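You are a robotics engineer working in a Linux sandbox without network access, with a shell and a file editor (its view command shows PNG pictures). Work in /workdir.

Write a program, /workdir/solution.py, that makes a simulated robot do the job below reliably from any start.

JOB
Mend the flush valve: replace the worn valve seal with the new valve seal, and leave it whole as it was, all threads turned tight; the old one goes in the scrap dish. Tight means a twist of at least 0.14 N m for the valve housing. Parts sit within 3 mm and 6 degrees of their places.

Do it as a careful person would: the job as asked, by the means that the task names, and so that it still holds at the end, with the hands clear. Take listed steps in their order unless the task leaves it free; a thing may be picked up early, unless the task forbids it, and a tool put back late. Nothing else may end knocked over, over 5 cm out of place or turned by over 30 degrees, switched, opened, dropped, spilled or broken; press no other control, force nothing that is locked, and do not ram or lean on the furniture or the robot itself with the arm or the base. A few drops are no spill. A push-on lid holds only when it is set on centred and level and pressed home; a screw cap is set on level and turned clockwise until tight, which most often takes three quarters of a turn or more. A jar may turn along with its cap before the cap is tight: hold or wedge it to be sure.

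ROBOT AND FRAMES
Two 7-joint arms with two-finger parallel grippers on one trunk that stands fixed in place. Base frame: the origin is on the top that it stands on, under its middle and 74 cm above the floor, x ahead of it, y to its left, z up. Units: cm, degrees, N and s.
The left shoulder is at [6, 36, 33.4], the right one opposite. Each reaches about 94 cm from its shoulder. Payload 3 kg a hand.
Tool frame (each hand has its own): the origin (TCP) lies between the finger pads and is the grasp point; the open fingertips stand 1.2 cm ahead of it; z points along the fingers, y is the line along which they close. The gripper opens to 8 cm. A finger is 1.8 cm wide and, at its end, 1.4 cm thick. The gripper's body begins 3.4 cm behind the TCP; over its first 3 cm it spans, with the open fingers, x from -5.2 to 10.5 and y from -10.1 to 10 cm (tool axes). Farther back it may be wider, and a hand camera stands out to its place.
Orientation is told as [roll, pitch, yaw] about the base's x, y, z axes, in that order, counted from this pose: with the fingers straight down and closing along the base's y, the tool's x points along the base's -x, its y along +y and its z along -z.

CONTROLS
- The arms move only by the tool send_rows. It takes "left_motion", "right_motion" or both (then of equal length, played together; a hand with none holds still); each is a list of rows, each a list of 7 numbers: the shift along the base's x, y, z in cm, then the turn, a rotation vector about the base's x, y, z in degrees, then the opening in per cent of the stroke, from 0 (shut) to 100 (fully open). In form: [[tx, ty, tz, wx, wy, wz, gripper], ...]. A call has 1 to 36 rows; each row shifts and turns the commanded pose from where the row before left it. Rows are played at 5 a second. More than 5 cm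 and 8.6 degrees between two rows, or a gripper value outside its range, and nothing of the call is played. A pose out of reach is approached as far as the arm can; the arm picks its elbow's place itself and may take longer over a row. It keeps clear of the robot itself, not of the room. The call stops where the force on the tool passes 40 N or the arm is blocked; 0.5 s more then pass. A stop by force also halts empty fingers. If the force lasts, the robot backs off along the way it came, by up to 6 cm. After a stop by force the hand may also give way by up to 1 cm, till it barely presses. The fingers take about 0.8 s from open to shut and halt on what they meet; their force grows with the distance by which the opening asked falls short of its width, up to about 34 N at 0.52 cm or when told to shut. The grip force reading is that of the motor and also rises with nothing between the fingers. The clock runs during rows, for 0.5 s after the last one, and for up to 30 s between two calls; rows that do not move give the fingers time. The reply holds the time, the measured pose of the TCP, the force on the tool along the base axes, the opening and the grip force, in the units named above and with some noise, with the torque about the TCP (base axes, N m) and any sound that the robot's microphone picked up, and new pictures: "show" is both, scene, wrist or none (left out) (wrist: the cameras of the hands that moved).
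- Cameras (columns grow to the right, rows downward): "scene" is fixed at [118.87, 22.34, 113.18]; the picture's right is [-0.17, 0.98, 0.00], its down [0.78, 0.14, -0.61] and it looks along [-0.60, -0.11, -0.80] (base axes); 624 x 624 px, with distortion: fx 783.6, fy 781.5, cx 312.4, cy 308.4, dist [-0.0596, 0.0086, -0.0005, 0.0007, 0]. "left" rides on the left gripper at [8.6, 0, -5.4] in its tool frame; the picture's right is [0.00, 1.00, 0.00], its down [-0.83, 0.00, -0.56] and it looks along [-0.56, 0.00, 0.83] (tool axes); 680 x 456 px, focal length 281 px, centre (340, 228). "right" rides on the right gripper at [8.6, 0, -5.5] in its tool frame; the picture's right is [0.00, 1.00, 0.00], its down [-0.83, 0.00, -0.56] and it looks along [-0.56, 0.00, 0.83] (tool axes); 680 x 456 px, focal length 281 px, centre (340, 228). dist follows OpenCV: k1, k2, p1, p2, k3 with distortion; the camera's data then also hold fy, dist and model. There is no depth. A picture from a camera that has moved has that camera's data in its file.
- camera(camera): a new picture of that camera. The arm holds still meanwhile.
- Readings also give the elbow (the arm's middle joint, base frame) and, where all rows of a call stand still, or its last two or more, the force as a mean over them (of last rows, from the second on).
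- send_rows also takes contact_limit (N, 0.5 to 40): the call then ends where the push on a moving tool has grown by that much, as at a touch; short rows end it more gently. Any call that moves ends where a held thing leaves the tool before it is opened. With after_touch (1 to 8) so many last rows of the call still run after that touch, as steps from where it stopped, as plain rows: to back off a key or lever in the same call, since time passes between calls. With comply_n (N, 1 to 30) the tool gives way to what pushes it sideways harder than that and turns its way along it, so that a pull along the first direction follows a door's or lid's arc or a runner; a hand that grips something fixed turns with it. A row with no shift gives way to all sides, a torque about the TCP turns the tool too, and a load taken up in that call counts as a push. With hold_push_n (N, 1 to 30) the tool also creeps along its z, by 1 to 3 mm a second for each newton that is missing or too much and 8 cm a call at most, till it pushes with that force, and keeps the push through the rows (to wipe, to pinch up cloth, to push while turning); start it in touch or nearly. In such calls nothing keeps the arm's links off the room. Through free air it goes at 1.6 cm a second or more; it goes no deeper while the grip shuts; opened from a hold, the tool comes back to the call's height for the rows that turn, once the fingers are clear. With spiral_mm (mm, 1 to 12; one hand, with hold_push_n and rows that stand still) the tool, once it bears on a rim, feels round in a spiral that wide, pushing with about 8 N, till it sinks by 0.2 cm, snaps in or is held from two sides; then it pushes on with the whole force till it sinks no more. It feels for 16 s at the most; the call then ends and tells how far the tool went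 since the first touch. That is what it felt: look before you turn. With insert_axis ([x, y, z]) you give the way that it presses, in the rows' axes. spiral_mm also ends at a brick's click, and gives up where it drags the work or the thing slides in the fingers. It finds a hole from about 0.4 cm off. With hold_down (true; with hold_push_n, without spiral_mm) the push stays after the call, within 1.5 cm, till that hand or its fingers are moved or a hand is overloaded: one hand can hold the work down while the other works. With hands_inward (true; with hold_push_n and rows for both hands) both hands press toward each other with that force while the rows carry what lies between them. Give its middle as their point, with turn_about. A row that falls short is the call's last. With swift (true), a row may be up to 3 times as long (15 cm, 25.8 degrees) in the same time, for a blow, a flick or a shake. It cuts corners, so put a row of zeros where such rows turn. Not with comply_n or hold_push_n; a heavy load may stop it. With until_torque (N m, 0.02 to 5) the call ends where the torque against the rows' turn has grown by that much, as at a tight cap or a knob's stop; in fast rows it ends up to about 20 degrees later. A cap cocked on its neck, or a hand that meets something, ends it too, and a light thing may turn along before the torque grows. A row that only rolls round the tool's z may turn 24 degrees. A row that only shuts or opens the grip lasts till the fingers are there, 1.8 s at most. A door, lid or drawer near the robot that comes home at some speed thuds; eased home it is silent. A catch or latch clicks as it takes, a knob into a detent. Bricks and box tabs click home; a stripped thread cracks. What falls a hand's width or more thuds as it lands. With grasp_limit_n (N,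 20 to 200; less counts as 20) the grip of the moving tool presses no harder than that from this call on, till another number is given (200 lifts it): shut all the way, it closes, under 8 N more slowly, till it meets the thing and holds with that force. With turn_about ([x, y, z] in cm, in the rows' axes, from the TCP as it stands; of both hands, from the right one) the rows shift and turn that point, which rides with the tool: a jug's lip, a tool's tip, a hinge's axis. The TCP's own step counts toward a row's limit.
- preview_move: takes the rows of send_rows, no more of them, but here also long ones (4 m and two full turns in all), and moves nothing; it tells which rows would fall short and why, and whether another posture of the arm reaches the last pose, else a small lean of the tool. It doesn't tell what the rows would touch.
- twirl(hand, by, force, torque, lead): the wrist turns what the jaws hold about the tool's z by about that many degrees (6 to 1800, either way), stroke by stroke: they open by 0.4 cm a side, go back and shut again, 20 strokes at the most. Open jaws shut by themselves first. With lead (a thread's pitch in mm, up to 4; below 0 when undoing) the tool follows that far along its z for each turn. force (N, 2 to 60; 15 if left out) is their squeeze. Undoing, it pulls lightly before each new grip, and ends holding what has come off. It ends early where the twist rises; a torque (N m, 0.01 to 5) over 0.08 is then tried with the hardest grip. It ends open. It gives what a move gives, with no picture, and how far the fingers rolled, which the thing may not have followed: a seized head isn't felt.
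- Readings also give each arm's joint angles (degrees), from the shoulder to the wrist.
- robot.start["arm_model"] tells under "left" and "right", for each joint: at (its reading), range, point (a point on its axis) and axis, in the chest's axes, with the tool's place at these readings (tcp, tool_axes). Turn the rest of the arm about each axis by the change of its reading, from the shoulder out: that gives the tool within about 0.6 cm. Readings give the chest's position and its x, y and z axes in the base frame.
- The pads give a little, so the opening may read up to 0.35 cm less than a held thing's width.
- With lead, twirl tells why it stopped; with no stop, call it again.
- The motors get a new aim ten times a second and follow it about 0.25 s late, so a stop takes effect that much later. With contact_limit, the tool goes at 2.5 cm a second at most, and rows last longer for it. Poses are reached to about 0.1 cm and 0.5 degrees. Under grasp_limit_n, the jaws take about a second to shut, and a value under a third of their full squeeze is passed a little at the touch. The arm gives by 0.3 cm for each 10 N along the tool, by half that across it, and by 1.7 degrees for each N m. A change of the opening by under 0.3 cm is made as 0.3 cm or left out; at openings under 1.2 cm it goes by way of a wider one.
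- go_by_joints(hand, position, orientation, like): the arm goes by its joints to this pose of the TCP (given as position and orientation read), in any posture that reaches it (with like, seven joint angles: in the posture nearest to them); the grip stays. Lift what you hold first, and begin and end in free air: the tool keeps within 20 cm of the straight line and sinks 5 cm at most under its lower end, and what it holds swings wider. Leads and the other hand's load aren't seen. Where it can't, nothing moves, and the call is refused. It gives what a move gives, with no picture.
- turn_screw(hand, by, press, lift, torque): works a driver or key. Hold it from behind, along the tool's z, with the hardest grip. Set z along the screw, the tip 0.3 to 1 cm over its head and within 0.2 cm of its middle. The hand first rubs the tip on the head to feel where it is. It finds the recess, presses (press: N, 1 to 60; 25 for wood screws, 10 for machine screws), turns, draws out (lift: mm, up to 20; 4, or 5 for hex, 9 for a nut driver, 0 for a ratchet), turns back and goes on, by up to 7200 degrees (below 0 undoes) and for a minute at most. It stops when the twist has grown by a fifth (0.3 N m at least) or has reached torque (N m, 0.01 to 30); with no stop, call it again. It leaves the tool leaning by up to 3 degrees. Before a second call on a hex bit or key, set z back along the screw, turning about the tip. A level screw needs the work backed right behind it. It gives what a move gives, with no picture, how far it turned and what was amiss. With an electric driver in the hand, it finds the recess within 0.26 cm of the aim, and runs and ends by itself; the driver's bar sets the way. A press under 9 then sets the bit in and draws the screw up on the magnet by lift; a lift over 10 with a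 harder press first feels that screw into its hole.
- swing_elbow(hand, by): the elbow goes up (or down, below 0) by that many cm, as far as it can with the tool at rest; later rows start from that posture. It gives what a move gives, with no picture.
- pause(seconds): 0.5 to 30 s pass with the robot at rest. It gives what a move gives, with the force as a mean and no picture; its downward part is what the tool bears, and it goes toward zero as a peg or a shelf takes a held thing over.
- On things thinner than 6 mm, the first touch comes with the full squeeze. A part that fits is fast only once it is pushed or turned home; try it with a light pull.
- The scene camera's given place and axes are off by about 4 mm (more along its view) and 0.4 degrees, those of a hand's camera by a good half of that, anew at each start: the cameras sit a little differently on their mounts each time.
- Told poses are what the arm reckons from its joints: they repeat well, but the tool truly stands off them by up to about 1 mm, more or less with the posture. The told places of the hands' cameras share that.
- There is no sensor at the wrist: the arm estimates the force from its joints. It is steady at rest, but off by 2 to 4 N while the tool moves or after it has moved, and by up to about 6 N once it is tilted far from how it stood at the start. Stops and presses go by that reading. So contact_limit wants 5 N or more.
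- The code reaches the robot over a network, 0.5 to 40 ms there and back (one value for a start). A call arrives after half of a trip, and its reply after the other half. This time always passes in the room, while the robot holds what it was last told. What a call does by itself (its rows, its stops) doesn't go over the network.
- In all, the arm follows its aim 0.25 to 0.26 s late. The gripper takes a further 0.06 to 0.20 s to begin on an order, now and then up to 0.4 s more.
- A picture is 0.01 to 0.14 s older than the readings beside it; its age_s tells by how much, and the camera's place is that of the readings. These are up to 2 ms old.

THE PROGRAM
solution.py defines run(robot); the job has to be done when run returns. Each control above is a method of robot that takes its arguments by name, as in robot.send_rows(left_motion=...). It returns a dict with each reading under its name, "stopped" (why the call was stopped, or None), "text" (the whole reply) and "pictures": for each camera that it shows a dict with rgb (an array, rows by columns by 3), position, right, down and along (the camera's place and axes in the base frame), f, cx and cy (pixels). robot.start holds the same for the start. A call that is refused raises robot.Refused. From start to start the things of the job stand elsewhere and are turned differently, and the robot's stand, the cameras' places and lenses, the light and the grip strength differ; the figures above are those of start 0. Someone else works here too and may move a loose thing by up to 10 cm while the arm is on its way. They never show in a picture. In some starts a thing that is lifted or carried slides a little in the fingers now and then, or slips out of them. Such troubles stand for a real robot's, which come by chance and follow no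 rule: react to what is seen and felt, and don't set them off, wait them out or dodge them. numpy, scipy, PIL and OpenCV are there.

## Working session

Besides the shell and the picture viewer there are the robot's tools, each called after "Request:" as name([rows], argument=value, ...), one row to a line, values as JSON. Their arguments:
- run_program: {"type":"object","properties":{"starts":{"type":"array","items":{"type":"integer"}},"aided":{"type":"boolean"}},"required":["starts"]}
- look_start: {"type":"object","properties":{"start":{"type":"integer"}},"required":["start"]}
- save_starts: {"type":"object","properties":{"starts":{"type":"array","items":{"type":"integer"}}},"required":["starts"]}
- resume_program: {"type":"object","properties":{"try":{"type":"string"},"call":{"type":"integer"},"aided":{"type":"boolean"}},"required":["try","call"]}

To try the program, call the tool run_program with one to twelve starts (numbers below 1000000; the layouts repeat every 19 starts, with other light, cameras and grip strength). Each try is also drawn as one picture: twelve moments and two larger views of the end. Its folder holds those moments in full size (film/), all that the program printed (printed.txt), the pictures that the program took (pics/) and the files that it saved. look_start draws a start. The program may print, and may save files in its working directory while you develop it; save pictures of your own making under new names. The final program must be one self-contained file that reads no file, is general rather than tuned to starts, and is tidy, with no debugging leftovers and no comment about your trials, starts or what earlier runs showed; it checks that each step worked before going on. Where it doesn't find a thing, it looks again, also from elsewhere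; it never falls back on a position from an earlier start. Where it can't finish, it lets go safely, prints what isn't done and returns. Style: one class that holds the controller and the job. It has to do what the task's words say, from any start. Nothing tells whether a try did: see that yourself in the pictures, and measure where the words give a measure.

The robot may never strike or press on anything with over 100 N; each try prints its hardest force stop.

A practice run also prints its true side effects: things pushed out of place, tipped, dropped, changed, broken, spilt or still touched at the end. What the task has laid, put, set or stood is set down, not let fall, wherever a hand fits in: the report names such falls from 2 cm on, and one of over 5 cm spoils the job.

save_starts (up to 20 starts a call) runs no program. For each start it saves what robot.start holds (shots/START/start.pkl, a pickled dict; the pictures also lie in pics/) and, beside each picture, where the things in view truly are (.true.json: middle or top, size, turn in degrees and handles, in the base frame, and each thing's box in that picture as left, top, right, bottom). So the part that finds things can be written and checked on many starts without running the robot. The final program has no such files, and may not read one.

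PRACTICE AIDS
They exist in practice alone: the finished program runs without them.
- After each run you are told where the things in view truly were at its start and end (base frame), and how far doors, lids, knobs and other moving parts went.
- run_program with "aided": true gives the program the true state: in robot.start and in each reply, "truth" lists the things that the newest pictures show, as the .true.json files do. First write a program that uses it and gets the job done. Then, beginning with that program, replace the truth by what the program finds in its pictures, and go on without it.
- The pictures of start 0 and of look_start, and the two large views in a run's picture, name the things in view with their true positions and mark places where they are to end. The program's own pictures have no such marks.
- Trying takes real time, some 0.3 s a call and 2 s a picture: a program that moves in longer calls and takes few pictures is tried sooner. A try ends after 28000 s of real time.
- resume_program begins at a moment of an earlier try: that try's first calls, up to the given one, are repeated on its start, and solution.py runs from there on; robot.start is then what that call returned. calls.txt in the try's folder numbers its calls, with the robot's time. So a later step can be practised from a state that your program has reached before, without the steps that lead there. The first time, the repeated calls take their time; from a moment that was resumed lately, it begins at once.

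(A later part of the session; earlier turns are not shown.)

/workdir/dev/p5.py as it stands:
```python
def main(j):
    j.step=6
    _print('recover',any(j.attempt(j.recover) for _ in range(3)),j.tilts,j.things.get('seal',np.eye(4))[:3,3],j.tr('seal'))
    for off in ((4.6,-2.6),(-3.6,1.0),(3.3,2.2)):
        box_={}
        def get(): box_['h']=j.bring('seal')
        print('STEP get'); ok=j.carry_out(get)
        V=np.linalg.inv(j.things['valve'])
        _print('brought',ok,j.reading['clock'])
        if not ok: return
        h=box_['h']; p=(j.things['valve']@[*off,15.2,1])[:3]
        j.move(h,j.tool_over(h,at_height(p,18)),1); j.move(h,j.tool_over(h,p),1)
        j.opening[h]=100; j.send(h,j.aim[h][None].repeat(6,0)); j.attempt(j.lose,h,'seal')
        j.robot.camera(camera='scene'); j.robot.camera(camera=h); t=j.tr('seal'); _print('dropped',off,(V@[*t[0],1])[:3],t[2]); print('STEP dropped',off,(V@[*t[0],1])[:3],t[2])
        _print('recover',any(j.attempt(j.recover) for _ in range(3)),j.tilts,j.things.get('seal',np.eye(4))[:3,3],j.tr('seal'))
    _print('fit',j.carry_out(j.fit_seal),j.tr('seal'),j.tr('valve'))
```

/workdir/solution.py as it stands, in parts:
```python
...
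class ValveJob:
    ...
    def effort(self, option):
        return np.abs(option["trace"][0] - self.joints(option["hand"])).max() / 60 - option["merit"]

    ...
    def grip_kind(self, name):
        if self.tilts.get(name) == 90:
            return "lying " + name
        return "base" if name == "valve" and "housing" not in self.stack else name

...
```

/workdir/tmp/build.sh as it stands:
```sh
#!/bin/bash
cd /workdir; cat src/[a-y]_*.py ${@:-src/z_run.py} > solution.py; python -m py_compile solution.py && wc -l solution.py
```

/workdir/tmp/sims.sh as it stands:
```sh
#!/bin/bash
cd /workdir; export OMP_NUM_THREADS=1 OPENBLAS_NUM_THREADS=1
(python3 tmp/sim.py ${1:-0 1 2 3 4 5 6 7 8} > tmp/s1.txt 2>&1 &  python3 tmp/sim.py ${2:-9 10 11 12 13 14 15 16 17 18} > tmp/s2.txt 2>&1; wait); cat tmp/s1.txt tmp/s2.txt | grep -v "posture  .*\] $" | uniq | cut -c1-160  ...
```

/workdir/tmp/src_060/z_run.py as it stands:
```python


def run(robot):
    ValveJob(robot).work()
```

View /workdir/runs/067_start111/film.png

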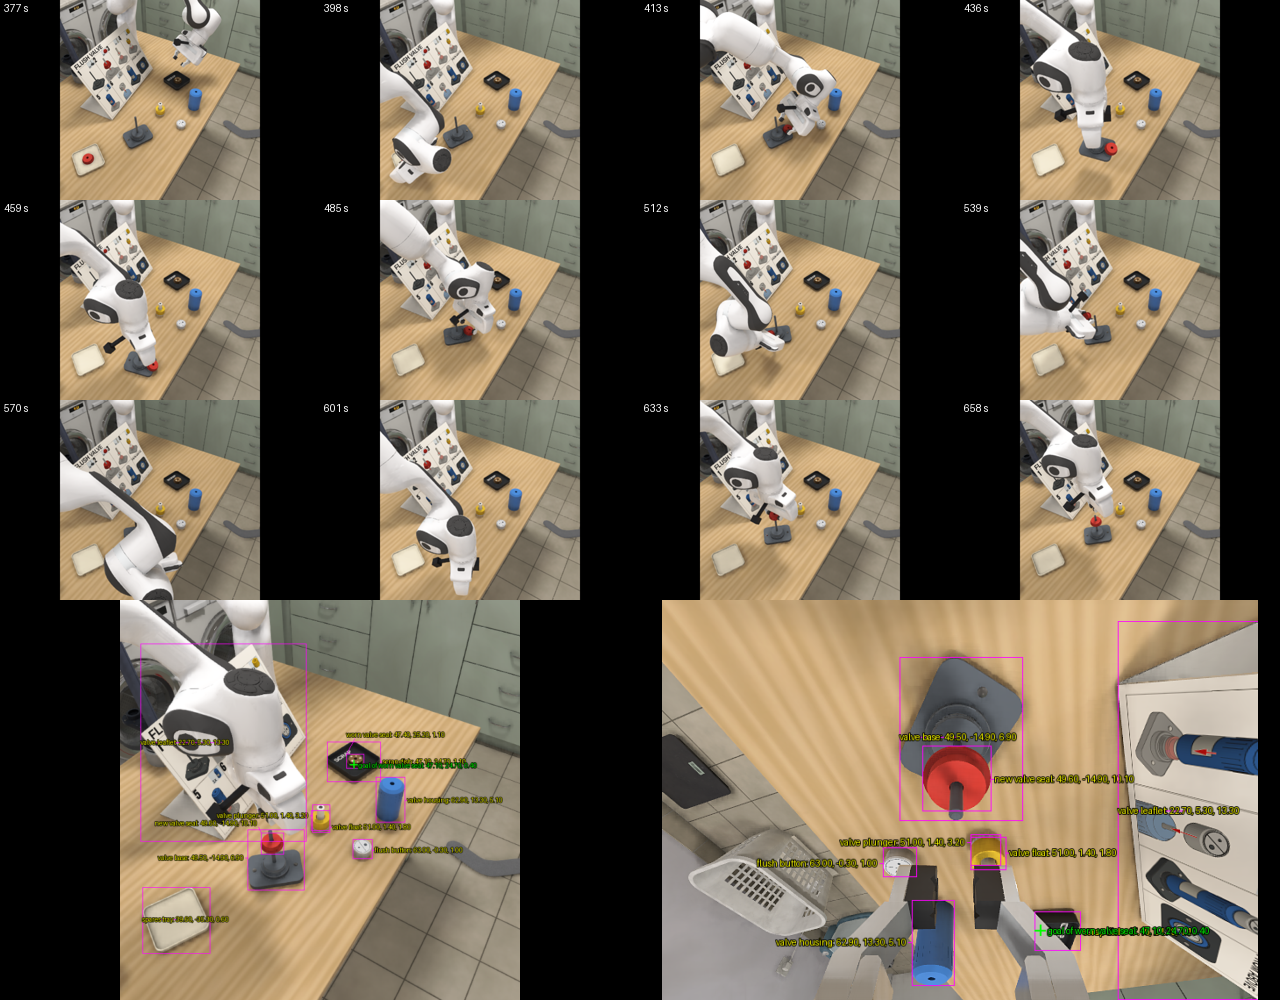

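```bash
cd /workdir && rm -f log.txt; tmp/build.sh; cp solution.py tmp/final_068.py; rm -rf tmp/src_068; cp -r src tmp/src_068; python3 -m pyflakes solution.py 2>&1 | head; awk 'length>120' solution.py; grep -n -i "trial\|start [0-9]\|earlier run\|debug\|open(\|pickle" solution.py; time tmp/sims.sh; diff tmp/final_060.py solution.py
```

```text
1978 solution.py
python3.13: No module named pyflakes
START 0 [41.4 8.7] 1.7
 button left [62. 6.]; housing right [54. -2.]; plunger right [63. 15.]; worn seal left [54. 26.] lean 45; seal left [ 38. -10.] lean 20; done 31 s rows 1512 joint moves 10
START 1 [33.9 -1.1] 2.2
 button left [ 48. -15.]; housing right [ 40. -18.]; plunger right [20. -2.]; worn seal right [59. 22.] lean 45; posture seal left [ 58 16 16 130 -8 34 -25] [-33 -19 87 142 29 43 -65] 
 miss right 1.5
 done 45 s rows 1567 joint moves 4
START 2 [ 8.9 19.1] -1.0
 valve right [ 32. -31.] lean 45; button left [24. 2.]; housing left [48. 34.]; plunger left [64. 33.]; worn seal left [ 20. -15.] lean 45; seal right [15. -2.] lean -20; posture valve right [-81 -15 74 143 27 103 4] [ 56 12 14 127 70 63 47] 
 valve right [11. 19.] lean 60; done 50 s rows 2024 joint moves 13
START 3 [43. 8.6] 0.7
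 button left [60. -2.]; housing right [ 46. -15.]; plunger right [68. 9.]; worn seal right [59. 23.] lean 45; posture seal left [ 35 15 40 136 -18 33 -61] [-50 -31 87 141 43 49 -1] 
 done 18 s rows 1588 joint moves 20
START 4 [40.2 -4.9] 3.2
 button left [56. 8.]; housing left [ 33. -27.]; plunger left [69. 8.]; posture worn seal left [-25 26 80 135 105 -1 39] [-16 35 16 105 36 65 47] 
 worn seal left [65. 28.] lean 45; done 17 s rows 1426 joint moves 6
START 5 [ 6.6 16.7] -1.0
 posture valve right [ -7 19 88 144 -60 11 -142] [ 9 -20 3 153 -16 73 -25] 
 valve right [ 36. -34.] lean 30; button left [ 50. -27.]; posture housing left [ 40 58 53 58 -43 81 8] [51 48 -8 64 6 68 31] 
 housing left [ 58. -20.]; plunger left [ 33. -21.]; worn seal left [ 18. -19.] lean 45; seal left [20. 4.] lean 55; valve right [ 9. 17.] lean 60; done 37 s rows 1848 joint moves 16
START 6 [42.5 -4.5] 2.5
 button left [57. 9.]; housing left [60. -3.]; plunger left [ 33. -30.]; worn seal left [66. 28.] lean 45; done 18 s rows 1526 joint moves 0
START 7 [ 49. -17.7] 2.7
 button right [54. 2.]; housing right [ 58. -48.]; plunger right [ 63. -30.]; worn seal right [40. 25.] lean 45; done 16 s rows 1484 joint moves 0
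START 8 [53. 8.9] 2.9
 button left [54. -9.]; posture housing right [ 73 25 -33 100 16 59 -71] [ 34 -13 26 151 9 40 -49] 
 housing right [27. 0.]; plunger right [69. 8.]; worn seal left [62. 28.] lean 45; posture seal left [ 22 24 48 128 -29 39 31] [102 35 -75 125 44 54 -25] 
 done 32 s rows 1549 joint moves 7
START 9 [35.5 3.4] 0.1
 valve right [40. -2.]; button left [64. 3.]; housing right [57. 6.]; plunger right [56. -8.]; worn seal left [52. 20.] lean 45; seal left [ 34. -24.] lean 35; valve right [35. 3.]; done 34 s rows 1726 joint moves 2
START 10 [40.9 5.9] 2.9
 button left [62. 6.]; housing right [21. 4.]; plunger right [54. 12.]; worn seal left [57. 26.] lean 45; done 35 s rows 1527 joint moves 4
START 11 [ 52.6 -14.7] 2.8
 button right [ 63. -45.]; housing right [57. 3.]; plunger right [ 54. -58.]; worn seal left [44. 17.] lean 45; done 13 s rows 1461 joint moves 1
START 12 [38.7 10.5] -1.0
 valve right [42. -0.]; button left [64. 6.]; housing left [58. -4.]; plunger left [ 30. -33.]; worn seal left [59. 27.] lean 45; posture valve right [ 90 1 -45 133 1 46 -91] [ 2 17 55 120 -18 51 -89] 
 valve right [39. 10.]; done 33 s rows 1685 joint moves 4
START 13 [43.9 1. ] 2.9
 button left [ 32. -20.]; housing left [62. -2.]; plunger right [69. 12.]; worn seal left [55. 17.] lean 45; seal left [ 45. -18.] lean 20; done 27 s rows 1534 joint moves 3
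START 14 [48.2 -7.8] 4.8
 button right [ 64. -20.]; housing right [36. 12.]; plunger left [ 51. -22.]; worn seal right [21. 3.] lean 45; done 14 s rows 1605 joint moves 2
START 15 [21.4 17.6] -1.0
 valve right [ 42. -24.]; button left [30. -6.]; posture housing left [ 21 43 52 85 -35 70 -42] [ 44 60 5 43 -4 78 -41] 
 housing left [ 62. -21.]; plunger left [ 32. -15.]; posture worn seal left [ 34 38 35 93 134 -14 26] [ 79 20 -8 129 84 41 47] 
 worn seal left [ 18. -19.] lean 45; posture seal left [ 54 -34 -77 165 -36 84 20] [ 65 14 -5 135 1 80 -1] 
 seal left [22. 8.] lean 48; valve right [21. 18.]; done 41 s rows 1844 joint moves 18
START 16 [ 49.8 -15.3] 3.5
 button left [60. 2.]; housing left [63. 15.]; plunger right [ 60. -50.]; worn seal left [48. 25.] lean 45; done 18 s rows 1565 joint moves 0
START 17 [53.4 8.1] 2.8
 button left [ 51. -12.]; posture housing right [ 72 25 -33 101 15 59 -42] [ -2 -7 59 142 9 41 -49] 
 housing right [32. 3.]; plunger right [69. 6.]; worn seal left [63. 30.] lean 45; done 29 s rows 1518 joint moves 7
START 18 [27.7 3.8] -1.0
 valve right [42. 0.]; button left [ 34. -18.]; housing left [62. 6.]; plunger right [30. -4.]; worn seal left [55. 28.] lean 45; seal left [75. 22.] lean 35; valve right [28. 4.]; done 22 s rows 1836 joint moves 4
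39c39
<                "housing": [(2.9, 10.2)], "plunger": [(2.2, 6.4)]}
---
>                "housing": [(2.9, 10.2)], "plunger": [(2.2, 6.4)], "base": [(2.9, 3.4), (0.5, 13.8)]}
374a375
> PLATE = np.array([5.75, 4.15, 1.1])  # half the length and width of the valve's plate, and its top
382c383
<          "lying housing": (3.1, 5.55, 5.6), "lying plunger": (2.4, 1.75, 4.4)}
---
>          "lying housing": (3.1, 5.55, 5.6), "lying plunger": (2.4, 1.75, 4.4), "lying seal": (2.2, 4.1, 3.7)}
400,402c401,405
<     """The pose of a part that lies on its side (90) or on its head (180), seen from its place."""
<     foot = (-LYING[part][1], 0, LYING[part][0]) if tilt == 90 else UP * GRIPS[part][2]
<     return make_pose(foot, spin(SIDEWAYS, tilt))
---
>     """The pose of a part that leans, lies on its side (90) or on its head (180), seen from its place."""
>     turn = spin(SIDEWAYS, tilt)
>     if tilt == 90:
>         return make_pose((-LYING[part][1], 0, LYING[part][0]), turn)
>     return make_pose(-UP * min((corners @ turn[2]).min() for _, corners in SOLIDS[part]), turn)
594c597
<     def margin(self, hand, joints, other, skip=(), close_work=False):
---
>     def margin(self, hand, joints, other, skip=(), close_work=False, posts=()):
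603c606
<         gaps = self.room(centres, skip, KEEP_OUT) - radii - 1.0
---
>         gaps = self.room(centres, skip, (*KEEP_OUT, *posts)) - radii - 1.0
932c935
<         guess = make_pose(at_height(around, 0), self.things.get(name, np.eye(4))[:3, :3])
---
>         guess = make_pose(at_height(around, self.floor_at(name, around)), self.things.get(name, np.eye(4))[:3, :3])
934,935c937,938
<         others = [other[:2, 3] for key, other in self.things.items() if key not in (name, "tray")]
<         taken = "seal" not in name and any(np.linalg.norm(pose[:2, 3] - other) < 3 for other in others)
---
>         others = [key for key in self.things if key not in (name, "tray") and (name == "dish" or "seal" not in key)]
>         taken = "seal" not in name and any(np.linalg.norm(pose[:2, 3] - self.place(key)[:2]) < 3 for key in others)
938c941,944
<         if "seal" in name:
---
>         floor = self.floor_at(name, pose[:3, 3])
>         if floor != guess[2, 3]:
>             pose = fit(views, solids, lifted_to(pose, floor), ON_TABLE[:2])
>         if "seal" in name and not self.floor_at(name, pose[:3, 3], 2.5):
945c951
<         if name in self.things and self.tilts.get(name) != 90:  # a round outline does not tell the turn
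---
>         if name in self.things and not self.askew(name):  # a round outline does not tell the turn
957c963,966
<         return spot_at(max(TILTS[name], key=spot_at) if name in TILTS else 0)
---
>         score = spot_at(max(TILTS[name], key=spot_at) if name in TILTS else 0)
>         if name == "seal" and self.gap(name, "valve") < 4.9:  # it cannot lie flat so near the valve's seat
>             return spot_at(max((40, 140), key=spot_at))
>         return score
1027c1036
<         if part not in rests or np.linalg.norm((self.place(part) - self.place("valve"))[:2]) > 2:
---
>         if part not in rests or self.gap(part, "valve") > 2:
1044c1053
<         start = turned(pose, stance(view["tool"])[0] - yaw_of(pose))
---
>         start = turned(pose, wrapped(stance(view["tool"])[0] - yaw_of(pose), 180))
1072a1082,1092
>     def gap(self, name, other):
>         """How far apart two things stand, middle to middle."""
>         return np.linalg.norm((self.place(name) - self.place(other))[:2])
> 
>     def floor_at(self, name, place, rim=0.0):
>         """The height at which a loose part rests at a place: on the table, or on the valve's plate."""
>         if name not in SEATS or "valve" not in self.things:
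>             return 0.0
>         on_valve = np.linalg.inv(self.things["valve"]) @ [*place[:2], 0, 1]
>         return PLATE[2] * (abs(on_valve[:2]) < PLATE[:2] + rim).all()
> 
1078a1099,1102
>     def askew(self, name):
>         """Whether a part leans or lies on its side."""
>         return self.tilts.get(name, 0) % 180 != 0
> 
1080c1104
<         if self.tilts.get(name) == 90:
---
>         if self.askew(name):
1087c1111
<         turns = (0, 180) if self.tilts.get(name) == 90 else AZIMUTHS
---
>         turns = (0, 180) if self.askew(name) else AZIMUTHS
1089a1114,1115
>         if name != "valve" and not on_rod and np.linalg.norm(pose[:3, 3] - self.place("valve")) < 9:
>             return self.options_by_valve(name, pose[2, 3], paths, hands)
1092a1119,1132
>     def options_by_valve(self, name, floor, paths, hands):
>         """Those for a part on the valve's plate, or beside it with room for the fingertips.
> 
>         The valve's place is well known, so the hand may come closer to it than to other things.
>         """
>         def fingers_fit(grip):
>             reach = (GRIPS[self.grip_kind(name)][1] / 2 + 1.8) * grip[:3, 1]
>             return all(self.floor_at(name, grip[:3, 3] + side * reach, 0.8) < floor + 0.5 for side in (-1, 1))
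> 
>         posts = [(*self.place("valve")[:2], radius - 0.7, height + top)
>                  for part, height in self.stack.items() for radius, top in THING_POSTS[part]]
>         options = self.either_hand(paths, hands, skip=(name, "valve", "tray"), posts=posts)
>         return [option for option in options if fingers_fit(option["path"][-1])]
> 
1095c1135
<         options = [(self.effort(option) + abs(lean) / 10, option) for lean in (0, 20, 35, 42, 48, -20)
---
>         options = [(self.effort(option) + abs(lean) / 10, option) for lean in (0, 20, 35, 42, 48, 55, -20)
1334a1375,1380
>         elif self.askew(part):  # on the bare table it will settle flat
>             if not self.carrying(part):
>                 self.clear_round(part)
>             hand = self.fetch(part, lambda: self.lift_option(part))
>             self.loads[hand]["seen"] = None
>             self.tilts.pop(part, None)
1400c1446
<     def make_room(self):
---
>     def make_room(self, in_the_way=False):
1408c1454
<         here = -1.0 if carrier else self.elbow_room(self.place("valve"))
---
>         here = -1.0 if carrier or in_the_way else self.elbow_room(self.place("valve"))
1633c1679
<             return np.linalg.norm((self.place("worn seal") - self.place("dish"))[:2]) < 3.5
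---
>             return self.gap("worn seal", "dish") < 3.5
1864a1911,1936
>     def clear_round(self, part):
>         """Take away what a fallen part leans on, or what leaves no way to it, and look for it anew."""
>         for _ in range(3):
>             gap, neighbour = min((self.gap(name, part), name) for name in ("valve", *LYING)
>                                  if name in self.things and name != part)
>             if neighbour != "valve" and (gap < 4.5 or gap < 11 and self.lift_option(part) is None):
>                 self.park(self.pick(neighbour, lambda: self.lift_option(neighbour)))
>             elif gap < 11 and self.lift_option(part) is None:
>                 self.make_room(in_the_way=True)
>             else:
>                 return
>             self.hunt("left" if self.place(part)[1] > 0 else "right", part)
> 
>     def find_lost(self):
>         """Find whatever is lost, the latest first, and see how it rests."""
>         while self.lost:
>             hand, name = self.lost[-1]
>             loose = not self.caught_on_rod(hand, name)
>             if loose:
>                 self.hunt(hand, name)
>             if loose and name in SEATS:
>                 self.clear_round(name)
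>             self.lost.pop()
>             if loose and name in TILTS:
>                 self.examine(name)
> 
1870,1877c1942,1946
<         for _ in range(3):
<             while self.lost:
<                 hand, name = self.lost[0]
<                 if not self.caught_on_rod(hand, name):
<                     self.hunt(hand, name)
<                 del self.lost[0]
<                 if name in TILTS and name in self.things:
<                     self.examine(name)
---
>         for _ in range(4):
>             self.find_lost()
>             for part in SEATS:
>                 if part not in self.tilts:
>                     self.put_aside(part)
1879c1948
<                 break
---
>                 return
1881,1884c1950
<         else:
<             raise RuntimeError("a part that has fallen over does not stay on its foot")
<         for part in SEATS:
<             self.put_aside(part)
---
>         raise RuntimeError("a part that has fallen over does not stay on its foot")
real	4m42.386s
user	9m16.643s
sys	0m1.108s
```

```bash
cd /workdir && python3 - <<'E'
import sys; sys.path.insert(0,'tmp'); from ed import *
rep('f_plan','''        options = [(self.effort(option) + abs(lean) / 10, option) for lean in (0, 20, 35, 42, 48, 55, -20)''',
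'''        most = 55 if self.grip_kind(name) == "lying seal" else 48
        options = [(self.effort(option) + abs(lean) / 10, option) for lean in (0, 20, 35, 42, most, -20)''')
E
tmp/build.sh; cp solution.py tmp/final_068.py; rm -rf tmp/src_068; cp -r src tmp/src_068; awk 'length>120' solution.py; OMP_NUM_THREADS=1 python3 tmp/sim.py 5 | cut -c1-150; cmp solution.py tmp/final_068.py
```

```text
1979 solution.py
START 5 [ 6.6 16.7] -1.0
   posture  right [ -9 -47 -34 133 -24  89 -32] [  -7   25   88  143  -68   16 -137] 
   posture valve right [  -7   19   88  144  -60   11 -142] [  9 -20   3 153 -16  73 -25] 
   down valve right [ 36. -34.] lean 30
   down button left [ 50. -27.] lean 0
   posture housing left [ 40  58  53  58 -43  81   8] [51 48 -8 64  6 68 31] 
   down housing left [ 58. -20.] lean 0
   down plunger left [ 33. -21.] lean 0
   down worn seal left [ 18. -19.] lean 45
   down seal right [20.  4.] lean 48
   posture  left [  6 -56 -41 132 -33  95  -8] [ 56 -10  12 167   6  24 -57] 
   down valve right [ 8. 15.] lean 60
  done 38 s rows 1923 joint moves 16
```

Request:
run_program(starts=[130,131,132,133,134,135,136,137,138,139,140,148])

```text
start 130: the program ran to its end; ended at 744 s after 487 calls; force stops 0; side effects: none; picture: runs/068_start130/film.png
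truly, at the start (base frame, cm): valve base middle [49.8, -15.3, 6.9], turned 46.0 degrees; new valve seal middle [39.6, -35.1, 1.1], turned 62.0 degrees; valve housing middle [49.8, -15.3, 7.3], turned 46.0 degrees; flush button middle [49.8, -15.3, 13.4], turned 46.0 degrees; scrap dish top [46.8, 24.8, 0.4], turned -105.0 degrees; scrap dish middle [46.8, 24.8, 1.1], turned 75.0 degrees; spares tray middle [39.6, -35.1, 0.6], turned 62.0 degrees
truly, at the end (base frame, cm): valve base middle [51.1, -15.7, 6.9], turned 37.0 degrees; valve housing middle [51.1, -15.7, 7.3], turned 35.0 degrees; flush button middle [51.1, -15.7, 13.4], turned 37.0 degrees; worn valve seal middle [47.7, 25.6, 1.1], turned 17.0 degrees; scrap dish top [47.2, 24.7, 0.4], turned -105.0 degrees; yellow t-shirt middle [24.1, -59.9, 4.2], its own corners (two of the hem, then the upper outer ends) [[24.1, -67.3, 0.5], [22.7, -60.0, 0.5], [33.4, -54.6, 0.5], [15.6, -64.9, 0.5]], the middle of its top edge [25.0, -52.0, 1.1], 19% lying open; small washing basket middle [24.0, -60.0, 4.3], turned 0.0 degrees
The flush valve is mended.

start 131: the program ran to its end; ended at 672 s after 458 calls; force stops 0; side effects: none; picture: runs/068_start131/film.png
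truly, at the start (base frame, cm): valve base middle [53.2, 8.1, 6.9], turned 98.0 degrees; new valve seal middle [25.0, -13.0, 1.1], turned 33.0 degrees; valve housing middle [53.2, 8.1, 7.3], turned 98.0 degrees; flush button middle [53.2, 8.1, 13.4], turned 98.0 degrees; scrap dish top [62.8, 29.4, 0.4], turned -147.0 degrees; scrap dish middle [62.8, 29.4, 1.1], turned 33.0 degrees; valve leaflet middle [24.7, 20.6, 13.3], turned 30.0 degrees; spares tray middle [25.0, -13.0, 0.6], turned 33.0 degrees
truly, at the end (base frame, cm): valve base middle [53.0, 7.9, 6.9], turned 84.0 degrees; valve housing middle [53.0, 7.9, 7.3], turned 79.0 degrees; flush button middle [53.0, 7.9, 13.4], turned 83.0 degrees; worn valve seal middle [63.0, 30.4, 1.1], turned 105.0 degrees; scrap dish top [63.2, 29.5, 0.4], turned -147.0 degrees
The flush valve is mended.

start 132: the program ran to its end; ended at 896 s after 602 calls; force stops 0; side effects: none; picture: runs/068_start132/film.png
truly, at the start (base frame, cm): valve base middle [27.8, 3.9, 6.9], turned 78.0 degrees; new valve seal middle [14.5, -10.7, 1.1], turned 52.0 degrees; valve housing middle [27.8, 3.9, 7.3], turned 78.0 degrees; flush button middle [27.8, 3.9, 13.4], turned 78.0 degrees; scrap dish top [54.7, 27.0, 0.4], turned -121.0 degrees; scrap dish middle [54.7, 27.0, 1.1], turned 59.0 degrees; valve leaflet middle [22.9, 25.2, 13.3], turned 47.0 degrees
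truly, at the end (base frame, cm): valve base middle [26.2, 2.1, 6.9], turned 77.0 degrees; valve housing middle [26.2, 2.1, 7.3], turned 19.0 degrees; flush button middle [26.2, 2.1, 13.4], turned 77.0 degrees; worn valve seal middle [55.3, 27.7, 1.1], turned 13.0 degrees; scrap dish top [54.8, 27.0, 0.4], turned -122.0 degrees
Setback: the right hand has lost the plunger
Setback: the left hand has lost the housing
The flush valve is mended.

start 133: the program ran to its end; ended at 744 s after 499 calls; force stops 0; side effects: none; picture: runs/068_start133/film.png
truly, at the start (base frame, cm): valve base middle [41.4, 8.8, 6.9], turned 59.0 degrees; new valve seal middle [14.2, -9.2, 1.1], turned 34.0 degrees; valve housing middle [41.4, 8.8, 7.3], turned 59.0 degrees; flush button middle [41.4, 8.8, 13.4], turned 59.0 degrees; scrap dish top [53.3, 24.7, 0.4], turned -98.0 degrees; scrap dish middle [53.3, 24.7, 1.1], turned 82.0 degrees; valve leaflet middle [24.3, 25.3, 13.3], turned 50.0 degrees
truly, at the end (base frame, cm): valve base middle [41.8, 8.8, 6.9], turned 50.0 degrees; new valve seal middle [41.8, 8.9, 4.1], turned 81.0 degrees; valve housing middle [41.8, 8.8, 7.3], turned 48.0 degrees; flush button middle [41.8, 8.8, 13.4], turned 50.0 degrees; worn valve seal middle [53.9, 25.1, 1.1], turned 68.0 degrees; scrap dish top [53.1, 24.5, 0.4], turned -98.0 degrees
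The flush valve is mended.

start 134: the program ran to its end; ended at 900 s after 590 calls; force stops 1, the hardest at 41 N; side effects: none; picture: runs/068_start134/film.png
truly, at the start (base frame, cm): valve base middle [34.0, -1.1, 6.9], turned 23.0 degrees; new valve seal middle [20.2, -15.6, 1.1], turned 16.0 degrees; valve housing middle [34.0, -1.1, 7.3], turned 23.0 degrees; flush button middle [34.0, -1.1, 13.4], turned 23.0 degrees; scrap dish top [59.7, 22.8, 0.4], turned -121.0 degrees; scrap dish middle [59.7, 22.8, 1.1], turned 59.0 degrees; valve leaflet middle [25.1, 22.1, 13.3], turned 32.0 degrees
truly, at the end (base frame, cm): valve base middle [33.8, -0.6, 6.9], turned 17.0 degrees; new valve seal middle [33.9, -0.6, 4.1], turned 120.0 degrees; valve housing middle [33.8, -0.6, 7.3], turned 13.0 degrees; flush button middle [33.8, -0.6, 13.4], turned 17.0 degrees; worn valve seal middle [59.1, 22.4, 1.1], turned 52.0 degrees; scrap dish top [59.6, 22.9, 0.4], turned -121.0 degrees
Setback: the seal has slid in the fingers
Setback: the right hand has lost the seal
Setback: the right hand was stopped at its work: stopped in row 7 (right hand): the force on the tool passed its limit at 41 N (the readings are from after the stop); the commanded pose is now the measured one
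The flush valve is mended.

start 135: the program ran to its end; ended at 34 s after 26 calls; force stops 0; side effects: none; picture: runs/068_start135/film.png
truly, at the start (base frame, cm): valve base middle [9.1, 18.9, 6.9], turned -55.0 degrees; new valve seal middle [22.7, 36.3, 1.1], turned -78.0 degrees; valve housing middle [9.1, 18.9, 7.3], turned -55.0 degrees; flush button middle [9.1, 18.9, 13.4], turned -55.0 degrees; scrap dish top [19.9, -15.8, 0.4], turned 70.0 degrees; valve leaflet middle [45.5, -0.9, 13.3], turned -76.0 degrees; yellow t-shirt middle [40.9, 64.9, 4.2], its own corners (two of the hem, then the upper outer ends) [[40.9, 72.3, 0.5], [42.3, 65.0, 0.5], [31.6, 59.6, 0.5], [49.4, 69.9, 0.5]], the middle of its top edge [40.0, 57.0, 1.1], 19% lying open; small washing basket middle [41.0, 65.0, 4.3], turned 180.0 degrees; spares tray middle [22.7, 36.3, 0.6], turned -78.0 degrees
truly, at the end (base frame, cm): valve base middle [9.1, 18.9, 6.9], turned -55.0 degrees; new valve seal middle [22.7, 36.3, 1.1], turned -78.0 degrees; valve housing middle [9.1, 18.9, 7.3], turned -55.0 degrees; flush button middle [9.1, 18.9, 13.4], turned -55.0 degrees; scrap dish top [19.9, -15.8, 0.4], turned 70.0 degrees; yellow t-shirt middle [40.9, 64.9, 4.2], its own corners (two of the hem, then the upper outer ends) [[40.9, 72.3, 0.5], [42.3, 65.0, 0.5], [31.6, 59.6, 0.5], [49.4, 69.9, 0.5]], the middle of its top edge [40.0, 57.0, 1.1], 19% lying open
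Setback: no hand gets to work at the valve
Setback: no hand gets to work at the valve
Setback: no hand gets to work at the valve
Setback: no hand gets to work at the valve
Setback: no hand gets to work at the valve
Setback: no hand gets to work at the valve
Setback: no hand gets to work at the valve
Setback: no hand gets to work at the valve
Setback: no hand gets to work at the valve
Setback: no hand gets to work at the valve
Not done: pull the button off; unscrew the housing; lift the plunger off; pull the worn seal off; lay the worn seal in the scrap dish; put the new seal on; push the seal home with the plunger; set the housing on; turn the housing tight; press the button on; stand the valve back in its place; take the hands clear.

start 136: the program ran to its end; ended at 784 s after 526 calls; force stops 0; side effects: none; picture: runs/068_start136/film.png
truly, at the start (base frame, cm): valve base middle [43.0, 8.7, 6.9], turned 98.0 degrees; new valve seal middle [17.7, -12.9, 1.1], turned 45.0 degrees; valve housing middle [43.0, 8.7, 7.3], turned 98.0 degrees; flush button middle [43.0, 8.7, 13.4], turned 98.0 degrees; scrap dish top [58.3, 24.4, 0.4], turned -110.0 degrees; scrap dish middle [58.3, 24.4, 1.1], turned 70.0 degrees; valve leaflet middle [24.6, 24.5, 13.3], turned 31.0 degrees
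truly, at the end (base frame, cm): valve base middle [43.4, 8.6, 6.9], turned 94.0 degrees; new valve seal middle [43.4, 8.6, 4.1], turned 133.0 degrees; valve plunger middle [43.4, 8.6, 8.0], turned 63.0 degrees; valve float middle [43.4, 8.6, 6.6], turned 63.0 degrees
Setback: the housing has moved
The flush valve is mended.

start 137: the program ran to its end; ended at 710 s after 474 calls; force stops 0; side effects: none; picture: runs/068_start137/film.png
truly, at the start (base frame, cm): valve base middle [40.2, -4.9, 6.9], turned 25.0 degrees; new valve seal middle [16.6, -14.4, 1.1], turned 43.0 degrees; valve housing middle [40.2, -4.9, 7.3], turned 25.0 degrees; flush button middle [40.2, -4.9, 13.4], turned 25.0 degrees; scrap dish top [65.1, 27.0, 0.4], turned -123.0 degrees; scrap dish middle [65.1, 27.0, 1.1], turned 57.0 degrees; valve leaflet middle [29.0, 26.2, 13.3], turned 47.0 degrees
truly, at the end (base frame, cm): valve base middle [40.9, -5.5, 6.9], turned 16.0 degrees; new valve seal middle [40.8, -5.5, 4.1], turned 49.0 degrees; valve plunger middle [40.8, -5.5, 8.0], turned -10.0 degrees; valve float middle [40.8, -5.5, 6.6], turned -10.0 degrees; valve housing middle [40.9, -5.5, 7.3], turned 16.0 degrees; flush button middle [40.9, -5.5, 13.4], turned 17.0 degrees; worn valve seal middle [64.7, 27.8, 1.1], turned 48.0 degrees; scrap dish top [64.7, 27.1, 0.4], turned -122.0 degrees
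The flush valve is mended.

start 138: the program ran to its end; ended at 979 s after 641 calls; force stops 0; side effects: none; picture: runs/068_start138/film.png
truly, at the start (base frame, cm): valve base middle [6.8, 16.5, 6.9], turned -104.0 degrees; new valve seal middle [19.9, 40.4, 1.1], turned -77.0 degrees; valve housing middle [6.8, 16.5, 7.3], turned -104.0 degrees; flush button middle [6.8, 16.5, 13.4], turned -104.0 degrees; scrap dish top [17.9, -19.8, 0.4], turned 127.0 degrees; yellow t-shirt middle [40.9, 65.0, 4.2], its own corners (two of the hem, then the upper outer ends) [[40.8, 72.3, 0.5], [42.3, 65.0, 0.5], [31.5, 59.6, 0.5], [49.4, 69.9, 0.5]], the middle of its top edge [40.0, 57.0, 1.1], 19% lying open; small washing basket middle [41.0, 65.0, 4.3], turned -180.0 degrees; valve leaflet middle [45.5, 12.2, 13.3], turned -110.0 degrees; spares tray middle [19.9, 40.4, 0.6], turned -77.0 degrees
truly, at the end (base frame, cm): valve base middle [9.3, 16.5, 6.9], turned -103.0 degrees; valve housing middle [9.3, 16.5, 7.3], turned -105.0 degrees; flush button middle [9.3, 16.5, 13.4], turned -104.0 degrees; worn valve seal middle [18.1, -19.0, 1.1], turned 4.0 degrees; scrap dish top [17.9, -20.0, 0.4], turned 128.0 degrees
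Setback: the housing has moved
Setback: the button is not where it was
The flush valve is mended.

start 139: the program ran to its end; ended at 740 s after 487 calls; force stops 0; side effects: none; picture: runs/068_start139/film.png
truly, at the start (base frame, cm): valve base middle [42.7, -4.4, 6.9], turned 73.0 degrees; new valve seal middle [16.9, -14.5, 1.1], turned 31.0 degrees; valve housing middle [42.7, -4.4, 7.3], turned 73.0 degrees; flush button middle [42.7, -4.4, 13.4], turned 73.0 degrees; scrap dish top [65.3, 27.8, 0.4], turned -136.0 degrees; scrap dish middle [65.3, 27.8, 1.1], turned 44.0 degrees; valve leaflet middle [32.5, 30.0, 13.3], turned 59.0 degrees
truly, at the end (base frame, cm): valve base middle [42.2, -4.6, 6.9], turned 62.0 degrees; valve housing middle [42.2, -4.6, 7.3], turned 61.0 degrees; flush button middle [42.2, -4.6, 13.4], turned 61.0 degrees; worn valve seal middle [65.3, 27.2, 1.1], turned -159.0 degrees; scrap dish top [65.3, 28.0, 0.4], turned -136.0 degrees
The flush valve is mended.

start 140: the program ran to its end; ended at 751 s after 498 calls; force stops 0; side effects: none; picture: runs/068_start140/film.png
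truly, at the start (base frame, cm): valve base middle [49.1, -17.5, 6.9], turned 92.0 degrees; new valve seal middle [44.1, -32.6, 1.1], turned 105.0 degrees; valve housing middle [49.1, -17.5, 7.3], turned 92.0 degrees; flush button middle [49.1, -17.5, 13.4], turned 92.0 degrees; scrap dish top [39.8, 26.0, 0.4], turned -125.0 degrees; spares tray middle [44.1, -32.6, 0.6], turned 105.0 degrees; scrap dish middle [39.8, 26.0, 1.1], turned 55.0 degrees
truly, at the end (base frame, cm): valve base middle [48.7, -17.8, 6.9], turned 92.0 degrees; valve housing middle [48.7, -17.8, 7.3], turned 82.0 degrees; flush button middle [48.7, -17.8, 13.4], turned 92.0 degrees; worn valve seal middle [40.1, 25.0, 1.1], turned -111.0 degrees; scrap dish top [39.6, 26.3, 0.4], turned -125.0 degrees; yellow t-shirt middle [24.0, -59.9, 4.2], its own corners (two of the hem, then the upper outer ends) [[24.1, -67.3, 0.5], [22.7, -60.0, 0.5], [33.4, -54.6, 0.5], [15.6, -64.9, 0.5]], the middle of its top edge [25.0, -52.0, 1.1], 19% lying open; small washing basket middle [24.0, -60.0, 4.3], turned 0.0 degrees
The flush valve is mended.

start 148: the program ran to its end; ended at 861 s after 571 calls; force stops 0; side effects: none; picture: runs/068_start148/film.png
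truly, at the start (base frame, cm): valve base middle [21.4, 17.5, 6.9], turned -158.0 degrees; new valve seal middle [20.4, 42.4, 1.1], turned -123.0 degrees; valve housing middle [21.4, 17.5, 7.3], turned -158.0 degrees; flush button middle [21.4, 17.5, 13.4], turned -158.0 degrees; scrap dish top [18.2, -19.7, 0.4], turned 88.0 degrees; valve leaflet middle [45.8, 14.4, 13.3], turned -72.0 degrees; yellow t-shirt middle [40.9, 64.9, 4.2], its own corners (two of the hem, then the upper outer ends) [[40.9, 72.3, 0.5], [42.3, 65.0, 0.5], [31.6, 59.6, 0.5], [49.4, 69.9, 0.5]], the middle of its top edge [40.0, 57.0, 1.1], 19% lying open; small washing basket middle [41.0, 65.0, 4.3], turned 180.0 degrees; spares tray middle [20.4, 42.4, 0.6], turned -123.0 degrees
truly, at the end (base frame, cm): valve base middle [21.5, 17.6, 6.9], turned -157.0 degrees; valve housing middle [21.5, 17.6, 7.3], turned -159.0 degrees; flush button middle [21.5, 17.6, 13.4], turned -157.0 degrees; worn valve seal middle [18.7, -19.1, 1.1], turned 122.0 degrees; scrap dish top [18.0, -20.0, 0.4], turned 88.0 degrees; yellow t-shirt middle [40.9, 64.9, 4.2], its own corners (two of the hem, then the upper outer ends) [[40.9, 72.3, 0.5], [42.3, 65.0, 0.5], [31.6, 59.6, 0.5], [49.4, 69.9, 0.5]], the middle of its top edge [40.0, 57.0, 1.1], 19% lying open
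The flush valve is mended.
```

View /workdir/runs/068_start136/film.png

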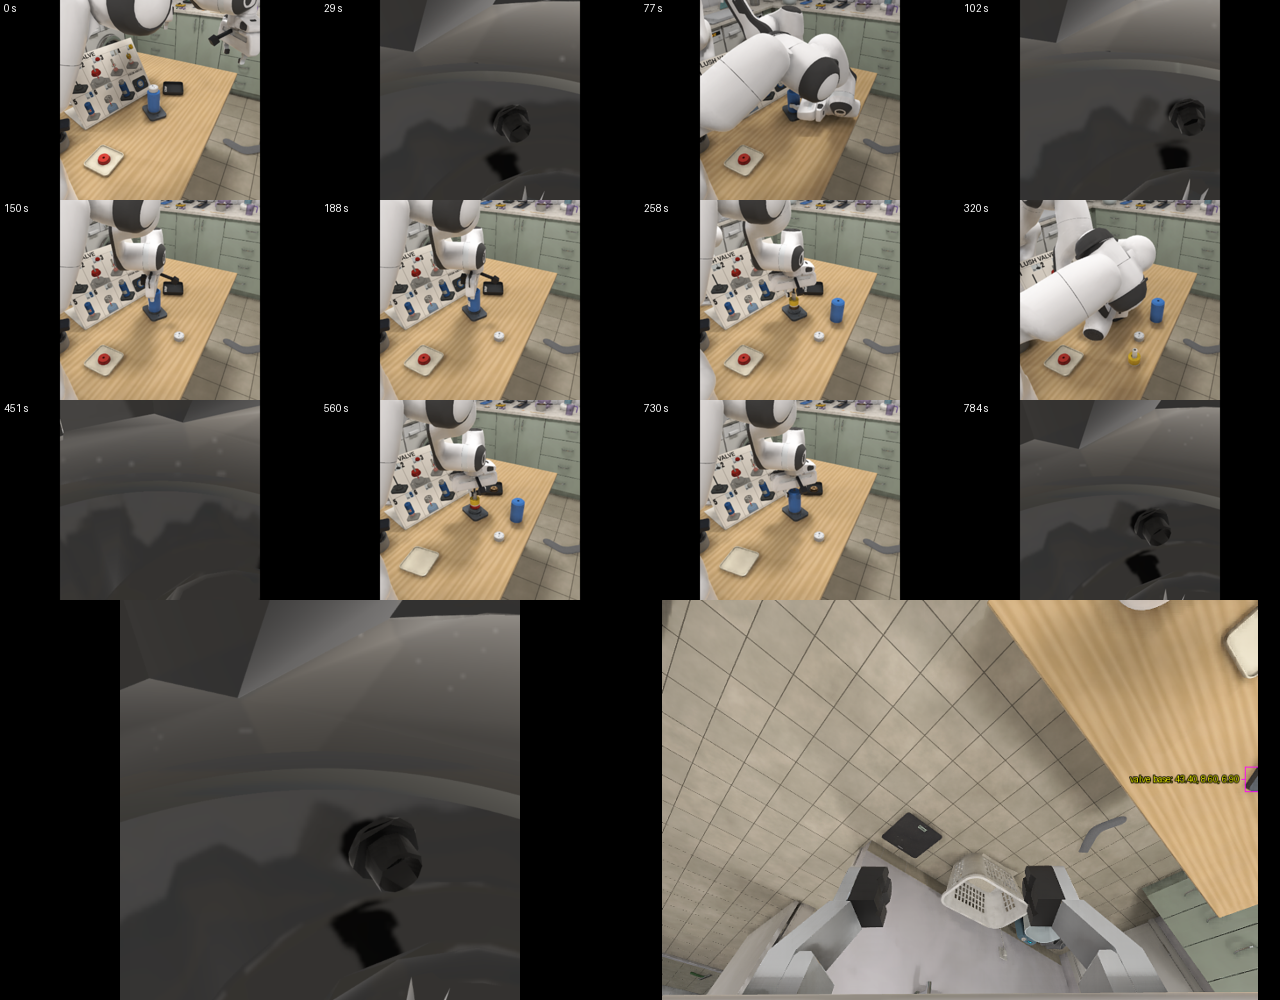

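View /workdir/runs/068_start135/film.png

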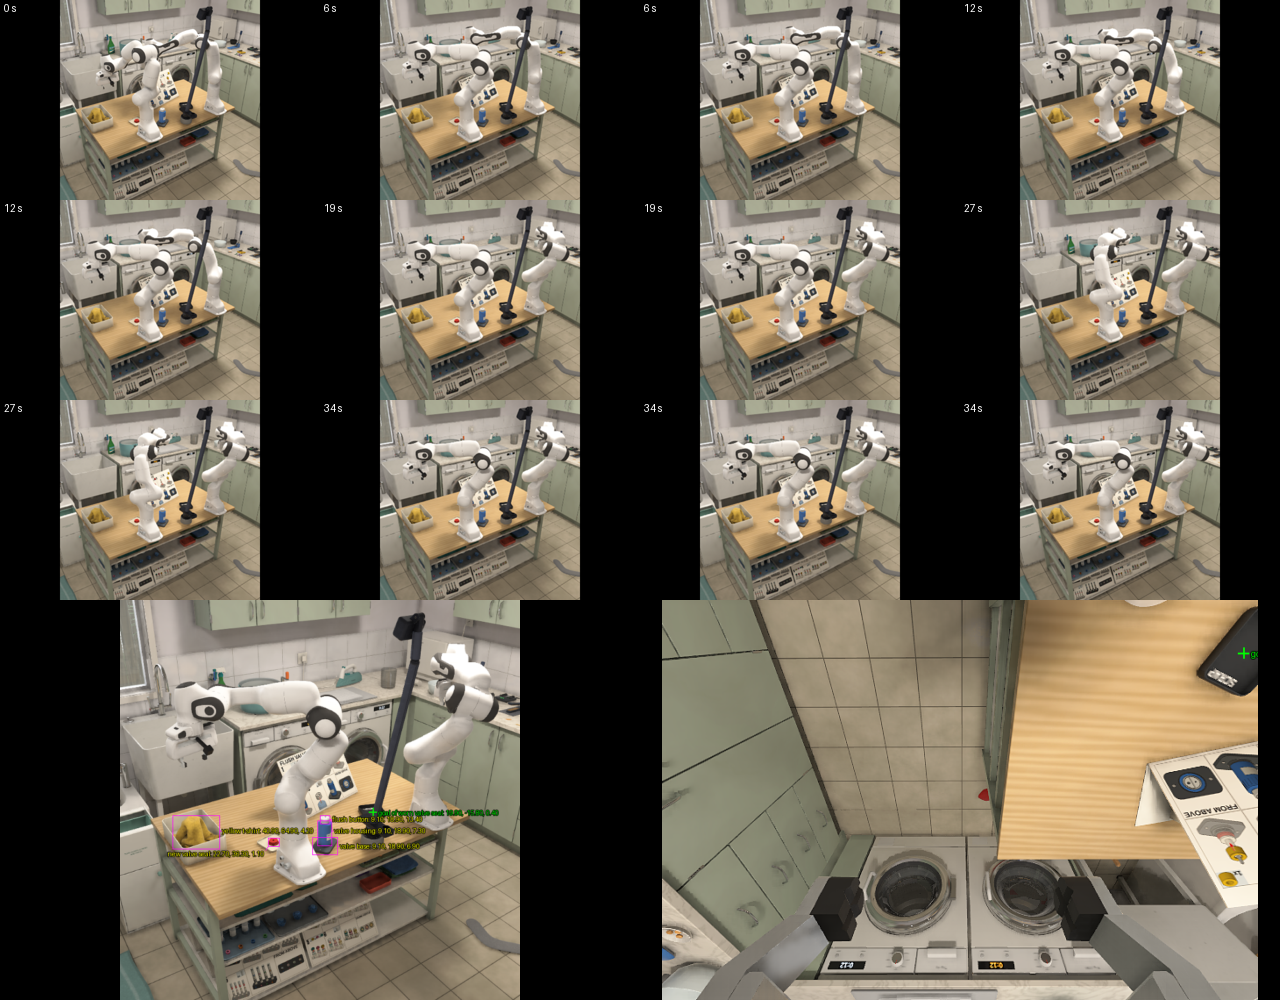

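```bash
cd /workdir; cat runs/068_start135/calls.txt | tr '\n' ';'; ls runs/068_start135/pics; ls tmp/*.py; sed -n 1,80p tmp/sim.py
```

```text
1 1.8 s send_rows;2 3.1 s send_rows;3 5.9 s send_rows;4 5.9 s preview_move;5 8.9 s send_rows;6 8.9 s preview_move;7 8.9 s camera;8 11.9 s send_rows;9 11.9 s preview_move;10 12.0 s camera;11 15.4 s send_rows;12 15.4 s preview_move;13 15.4 s camera;14 18.8 s send_rows;15 18.9 s preview_move;16 23.7 s send_rows;17 23.7 s preview_move;18 23.7 s camera;19 26.7 s send_rows;20 26.8 s preview_move;21 26.8 s camera;22 30.2 s send_rows;23 30.2 s preview_move;24 30.2 s camera;25 34.0 s send_rows;26 34.1 s preview_move;000_left.json
000_left.png
000_right.json
000_right.png
000_scene.json
000_scene.png
008_right.json
008_right.png
012_right.json
012_right.png
015_right.json
015_right.png
021_left.json
021_left.png
025_left.json
025_left.png
028_left.json
028_left.png
tmp/cam.py
tmp/cand.py
tmp/col.py
tmp/col2.py
tmp/col3.py
tmp/e1.py
tmp/e2.py
tmp/e3.py
tmp/e4.py
tmp/e5.py
tmp/ed.py
tmp/final_052.py
tmp/final_056.py
tmp/final_060.py
tmp/final_068.py
tmp/lay.py
tmp/lean.py
tmp/lean2.py
tmp/lean3.py
tmp/mont.py
tmp/p5.py
tmp/pad.py
tmp/pad2.py
tmp/pad3.py
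tmp/pad4.py
tmp/plan1.py
tmp/plan2.py
tmp/plan3.py
tmp/plan4.py
tmp/prof.py
tmp/pv.py
tmp/q1.py
tmp/q2.py
tmp/q3.py
tmp/q4.py
tmp/seq.py
tmp/sim.py
tmp/t.py
tmp/t1.py
tmp/t10.py
tmp/t11.py
tmp/t12.py
tmp/t13.py
tmp/t14.py
tmp/t15.py
tmp/t16.py
tmp/t17.py
tmp/t18.py
tmp/t19.py
tmp/t2.py
tmp/t20.py
tmp/t21.py
tmp/t22.py
tmp/t23.py
tmp/t24.py
tmp/t25.py
tmp/t26.py
tmp/t27.py
tmp/t3.py
tmp/t4.py
tmp/t5.py
tmp/t6.py
tmp/t7.py
tmp/t8.py
tmp/t9.py
tmp/v0.py
tmp/v1.py
tmp/v2.py
tmp/v3.py
tmp/v4.py
tmp/v5.py
tmp/v6.py
tmp/v7.py
tmp/v8.py
tmp/vw.py
# offline planning simulator: kinematics only
exec(open('tmp/p5.py').read().split("if __name__")[0])
import traceback
class Refused(Exception): pass
markings=lambda v,p: 0
class Fake:
    Refused=Refused
    def __init__(s,j): s.j=j; s.start=j.robot.start
    def preview_move(s,**a): return dict(text='')
    def go_by_joints(s,hand,position,orientation,like):
        s.j.setq(hand,np.array(like)); s.j.nj+=1; return dict(stopped=None,text='')
class Sim(ValveJob):
    nj=0; nrows=0; worst=9
    def setq(s,h,q): s.reading[h+'_joint angles']=q
    def pose(s,h): return s.tool_at(h,s.joints(h))
    def width(s,h): return 0.5
    def send(s,h,poses,**o):
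        tr,miss=s.follow(h,s.joints(h)[None],np.asarray(poses)[None]); s.setq(h,tr[0,-1]); s.aim[h]=poses[-1]; s.nrows+=len(poses)
        if miss.max()>1: print('   miss',h,round(miss.max(),1))
        lim=s.arms[h]['limits']
        if (tr<lim[:,0]).any() or (tr>lim[:,1]).any(): print('   LIMIT',h,np.round(tr[0,-1]))
    def feel(s,h,pose,limit,step=.15): s.send(h,line(s.aim[h],pose,1)); return True
    def look(s,h,n): return 0
    def snap(s,h): return None
    def learn_load(s,v): pass
    def check_load(s,v): pass
    def bear(s,h,f): pass
    def shows(s,h,p): return True
    def start_seal(s,h): s.near_tip(h); s.leave_on(h,12.6)
    def push(s,h): return 0
    def press_seal(s,o,z,f): return max(super().press_seal(o,z,f),3.4)
    def expect(s,h,k): pass
    def valve_follows(s,h,r): return 'button' in (s.loads[h] or {}).get('name','')
    def stroke(s,h,d,p,r):
        s.send(h,line(s.aim[h],turned(s.aim[h],d),turn_step=r)); s.screwed-=d
        if s.screwed>THREAD+5: s.things['valve']=turned(s.things['valve'],-15); return -15
        return 0
    def sink(s,h,z,l,step=0):
        z=max(z,SEATS[s.loads[h]['name']]); return super().sink(h,z,l)
    def change_posture(s,o):
        q=s.joints(o['hand']).copy(); r=super().change_posture(o); print('   posture',(s.loads[o['hand']] or {}).get('name',''),o['hand'],np.round(q).astype(int),np.round(o['trace'][0]).astype(int),'FAILED' if (q==s.joints(o['hand'])).all() else ''); return r
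    def set_down(s,h,foot): print('   down',s.loads[h]['name'],h,foot[:2].round(),'lean',round(stance(s.aim[h])[1])); super().set_down(h,foot)
def sim(i,shift=None):
    j=make(i); j.__class__=Sim; j.robot=Fake(j)
    if shift is not None: j.things['valve']=shifted(j.things['valve'],shift)
    j.home=j.things['valve']
    for h in HANDS: j.aim[h]=j.pose(h); j.resting[h]=j.standing(h)
    t=time.time(); print('START',i,j.place('valve')[:2].round(1),round(j.elbow_room(j.place('valve')),1))
    for title,step in j.steps()[1:]:
        if not j.carry_out(step): print('FAILED',title); break
    print('  done',round(time.time()-t),'s rows',j.nrows,'joint moves',j.nj,flush=True); return j
if __name__=='__main__':
    for i in map(int,sys.argv[1:] or range(19)): sim(i)
```

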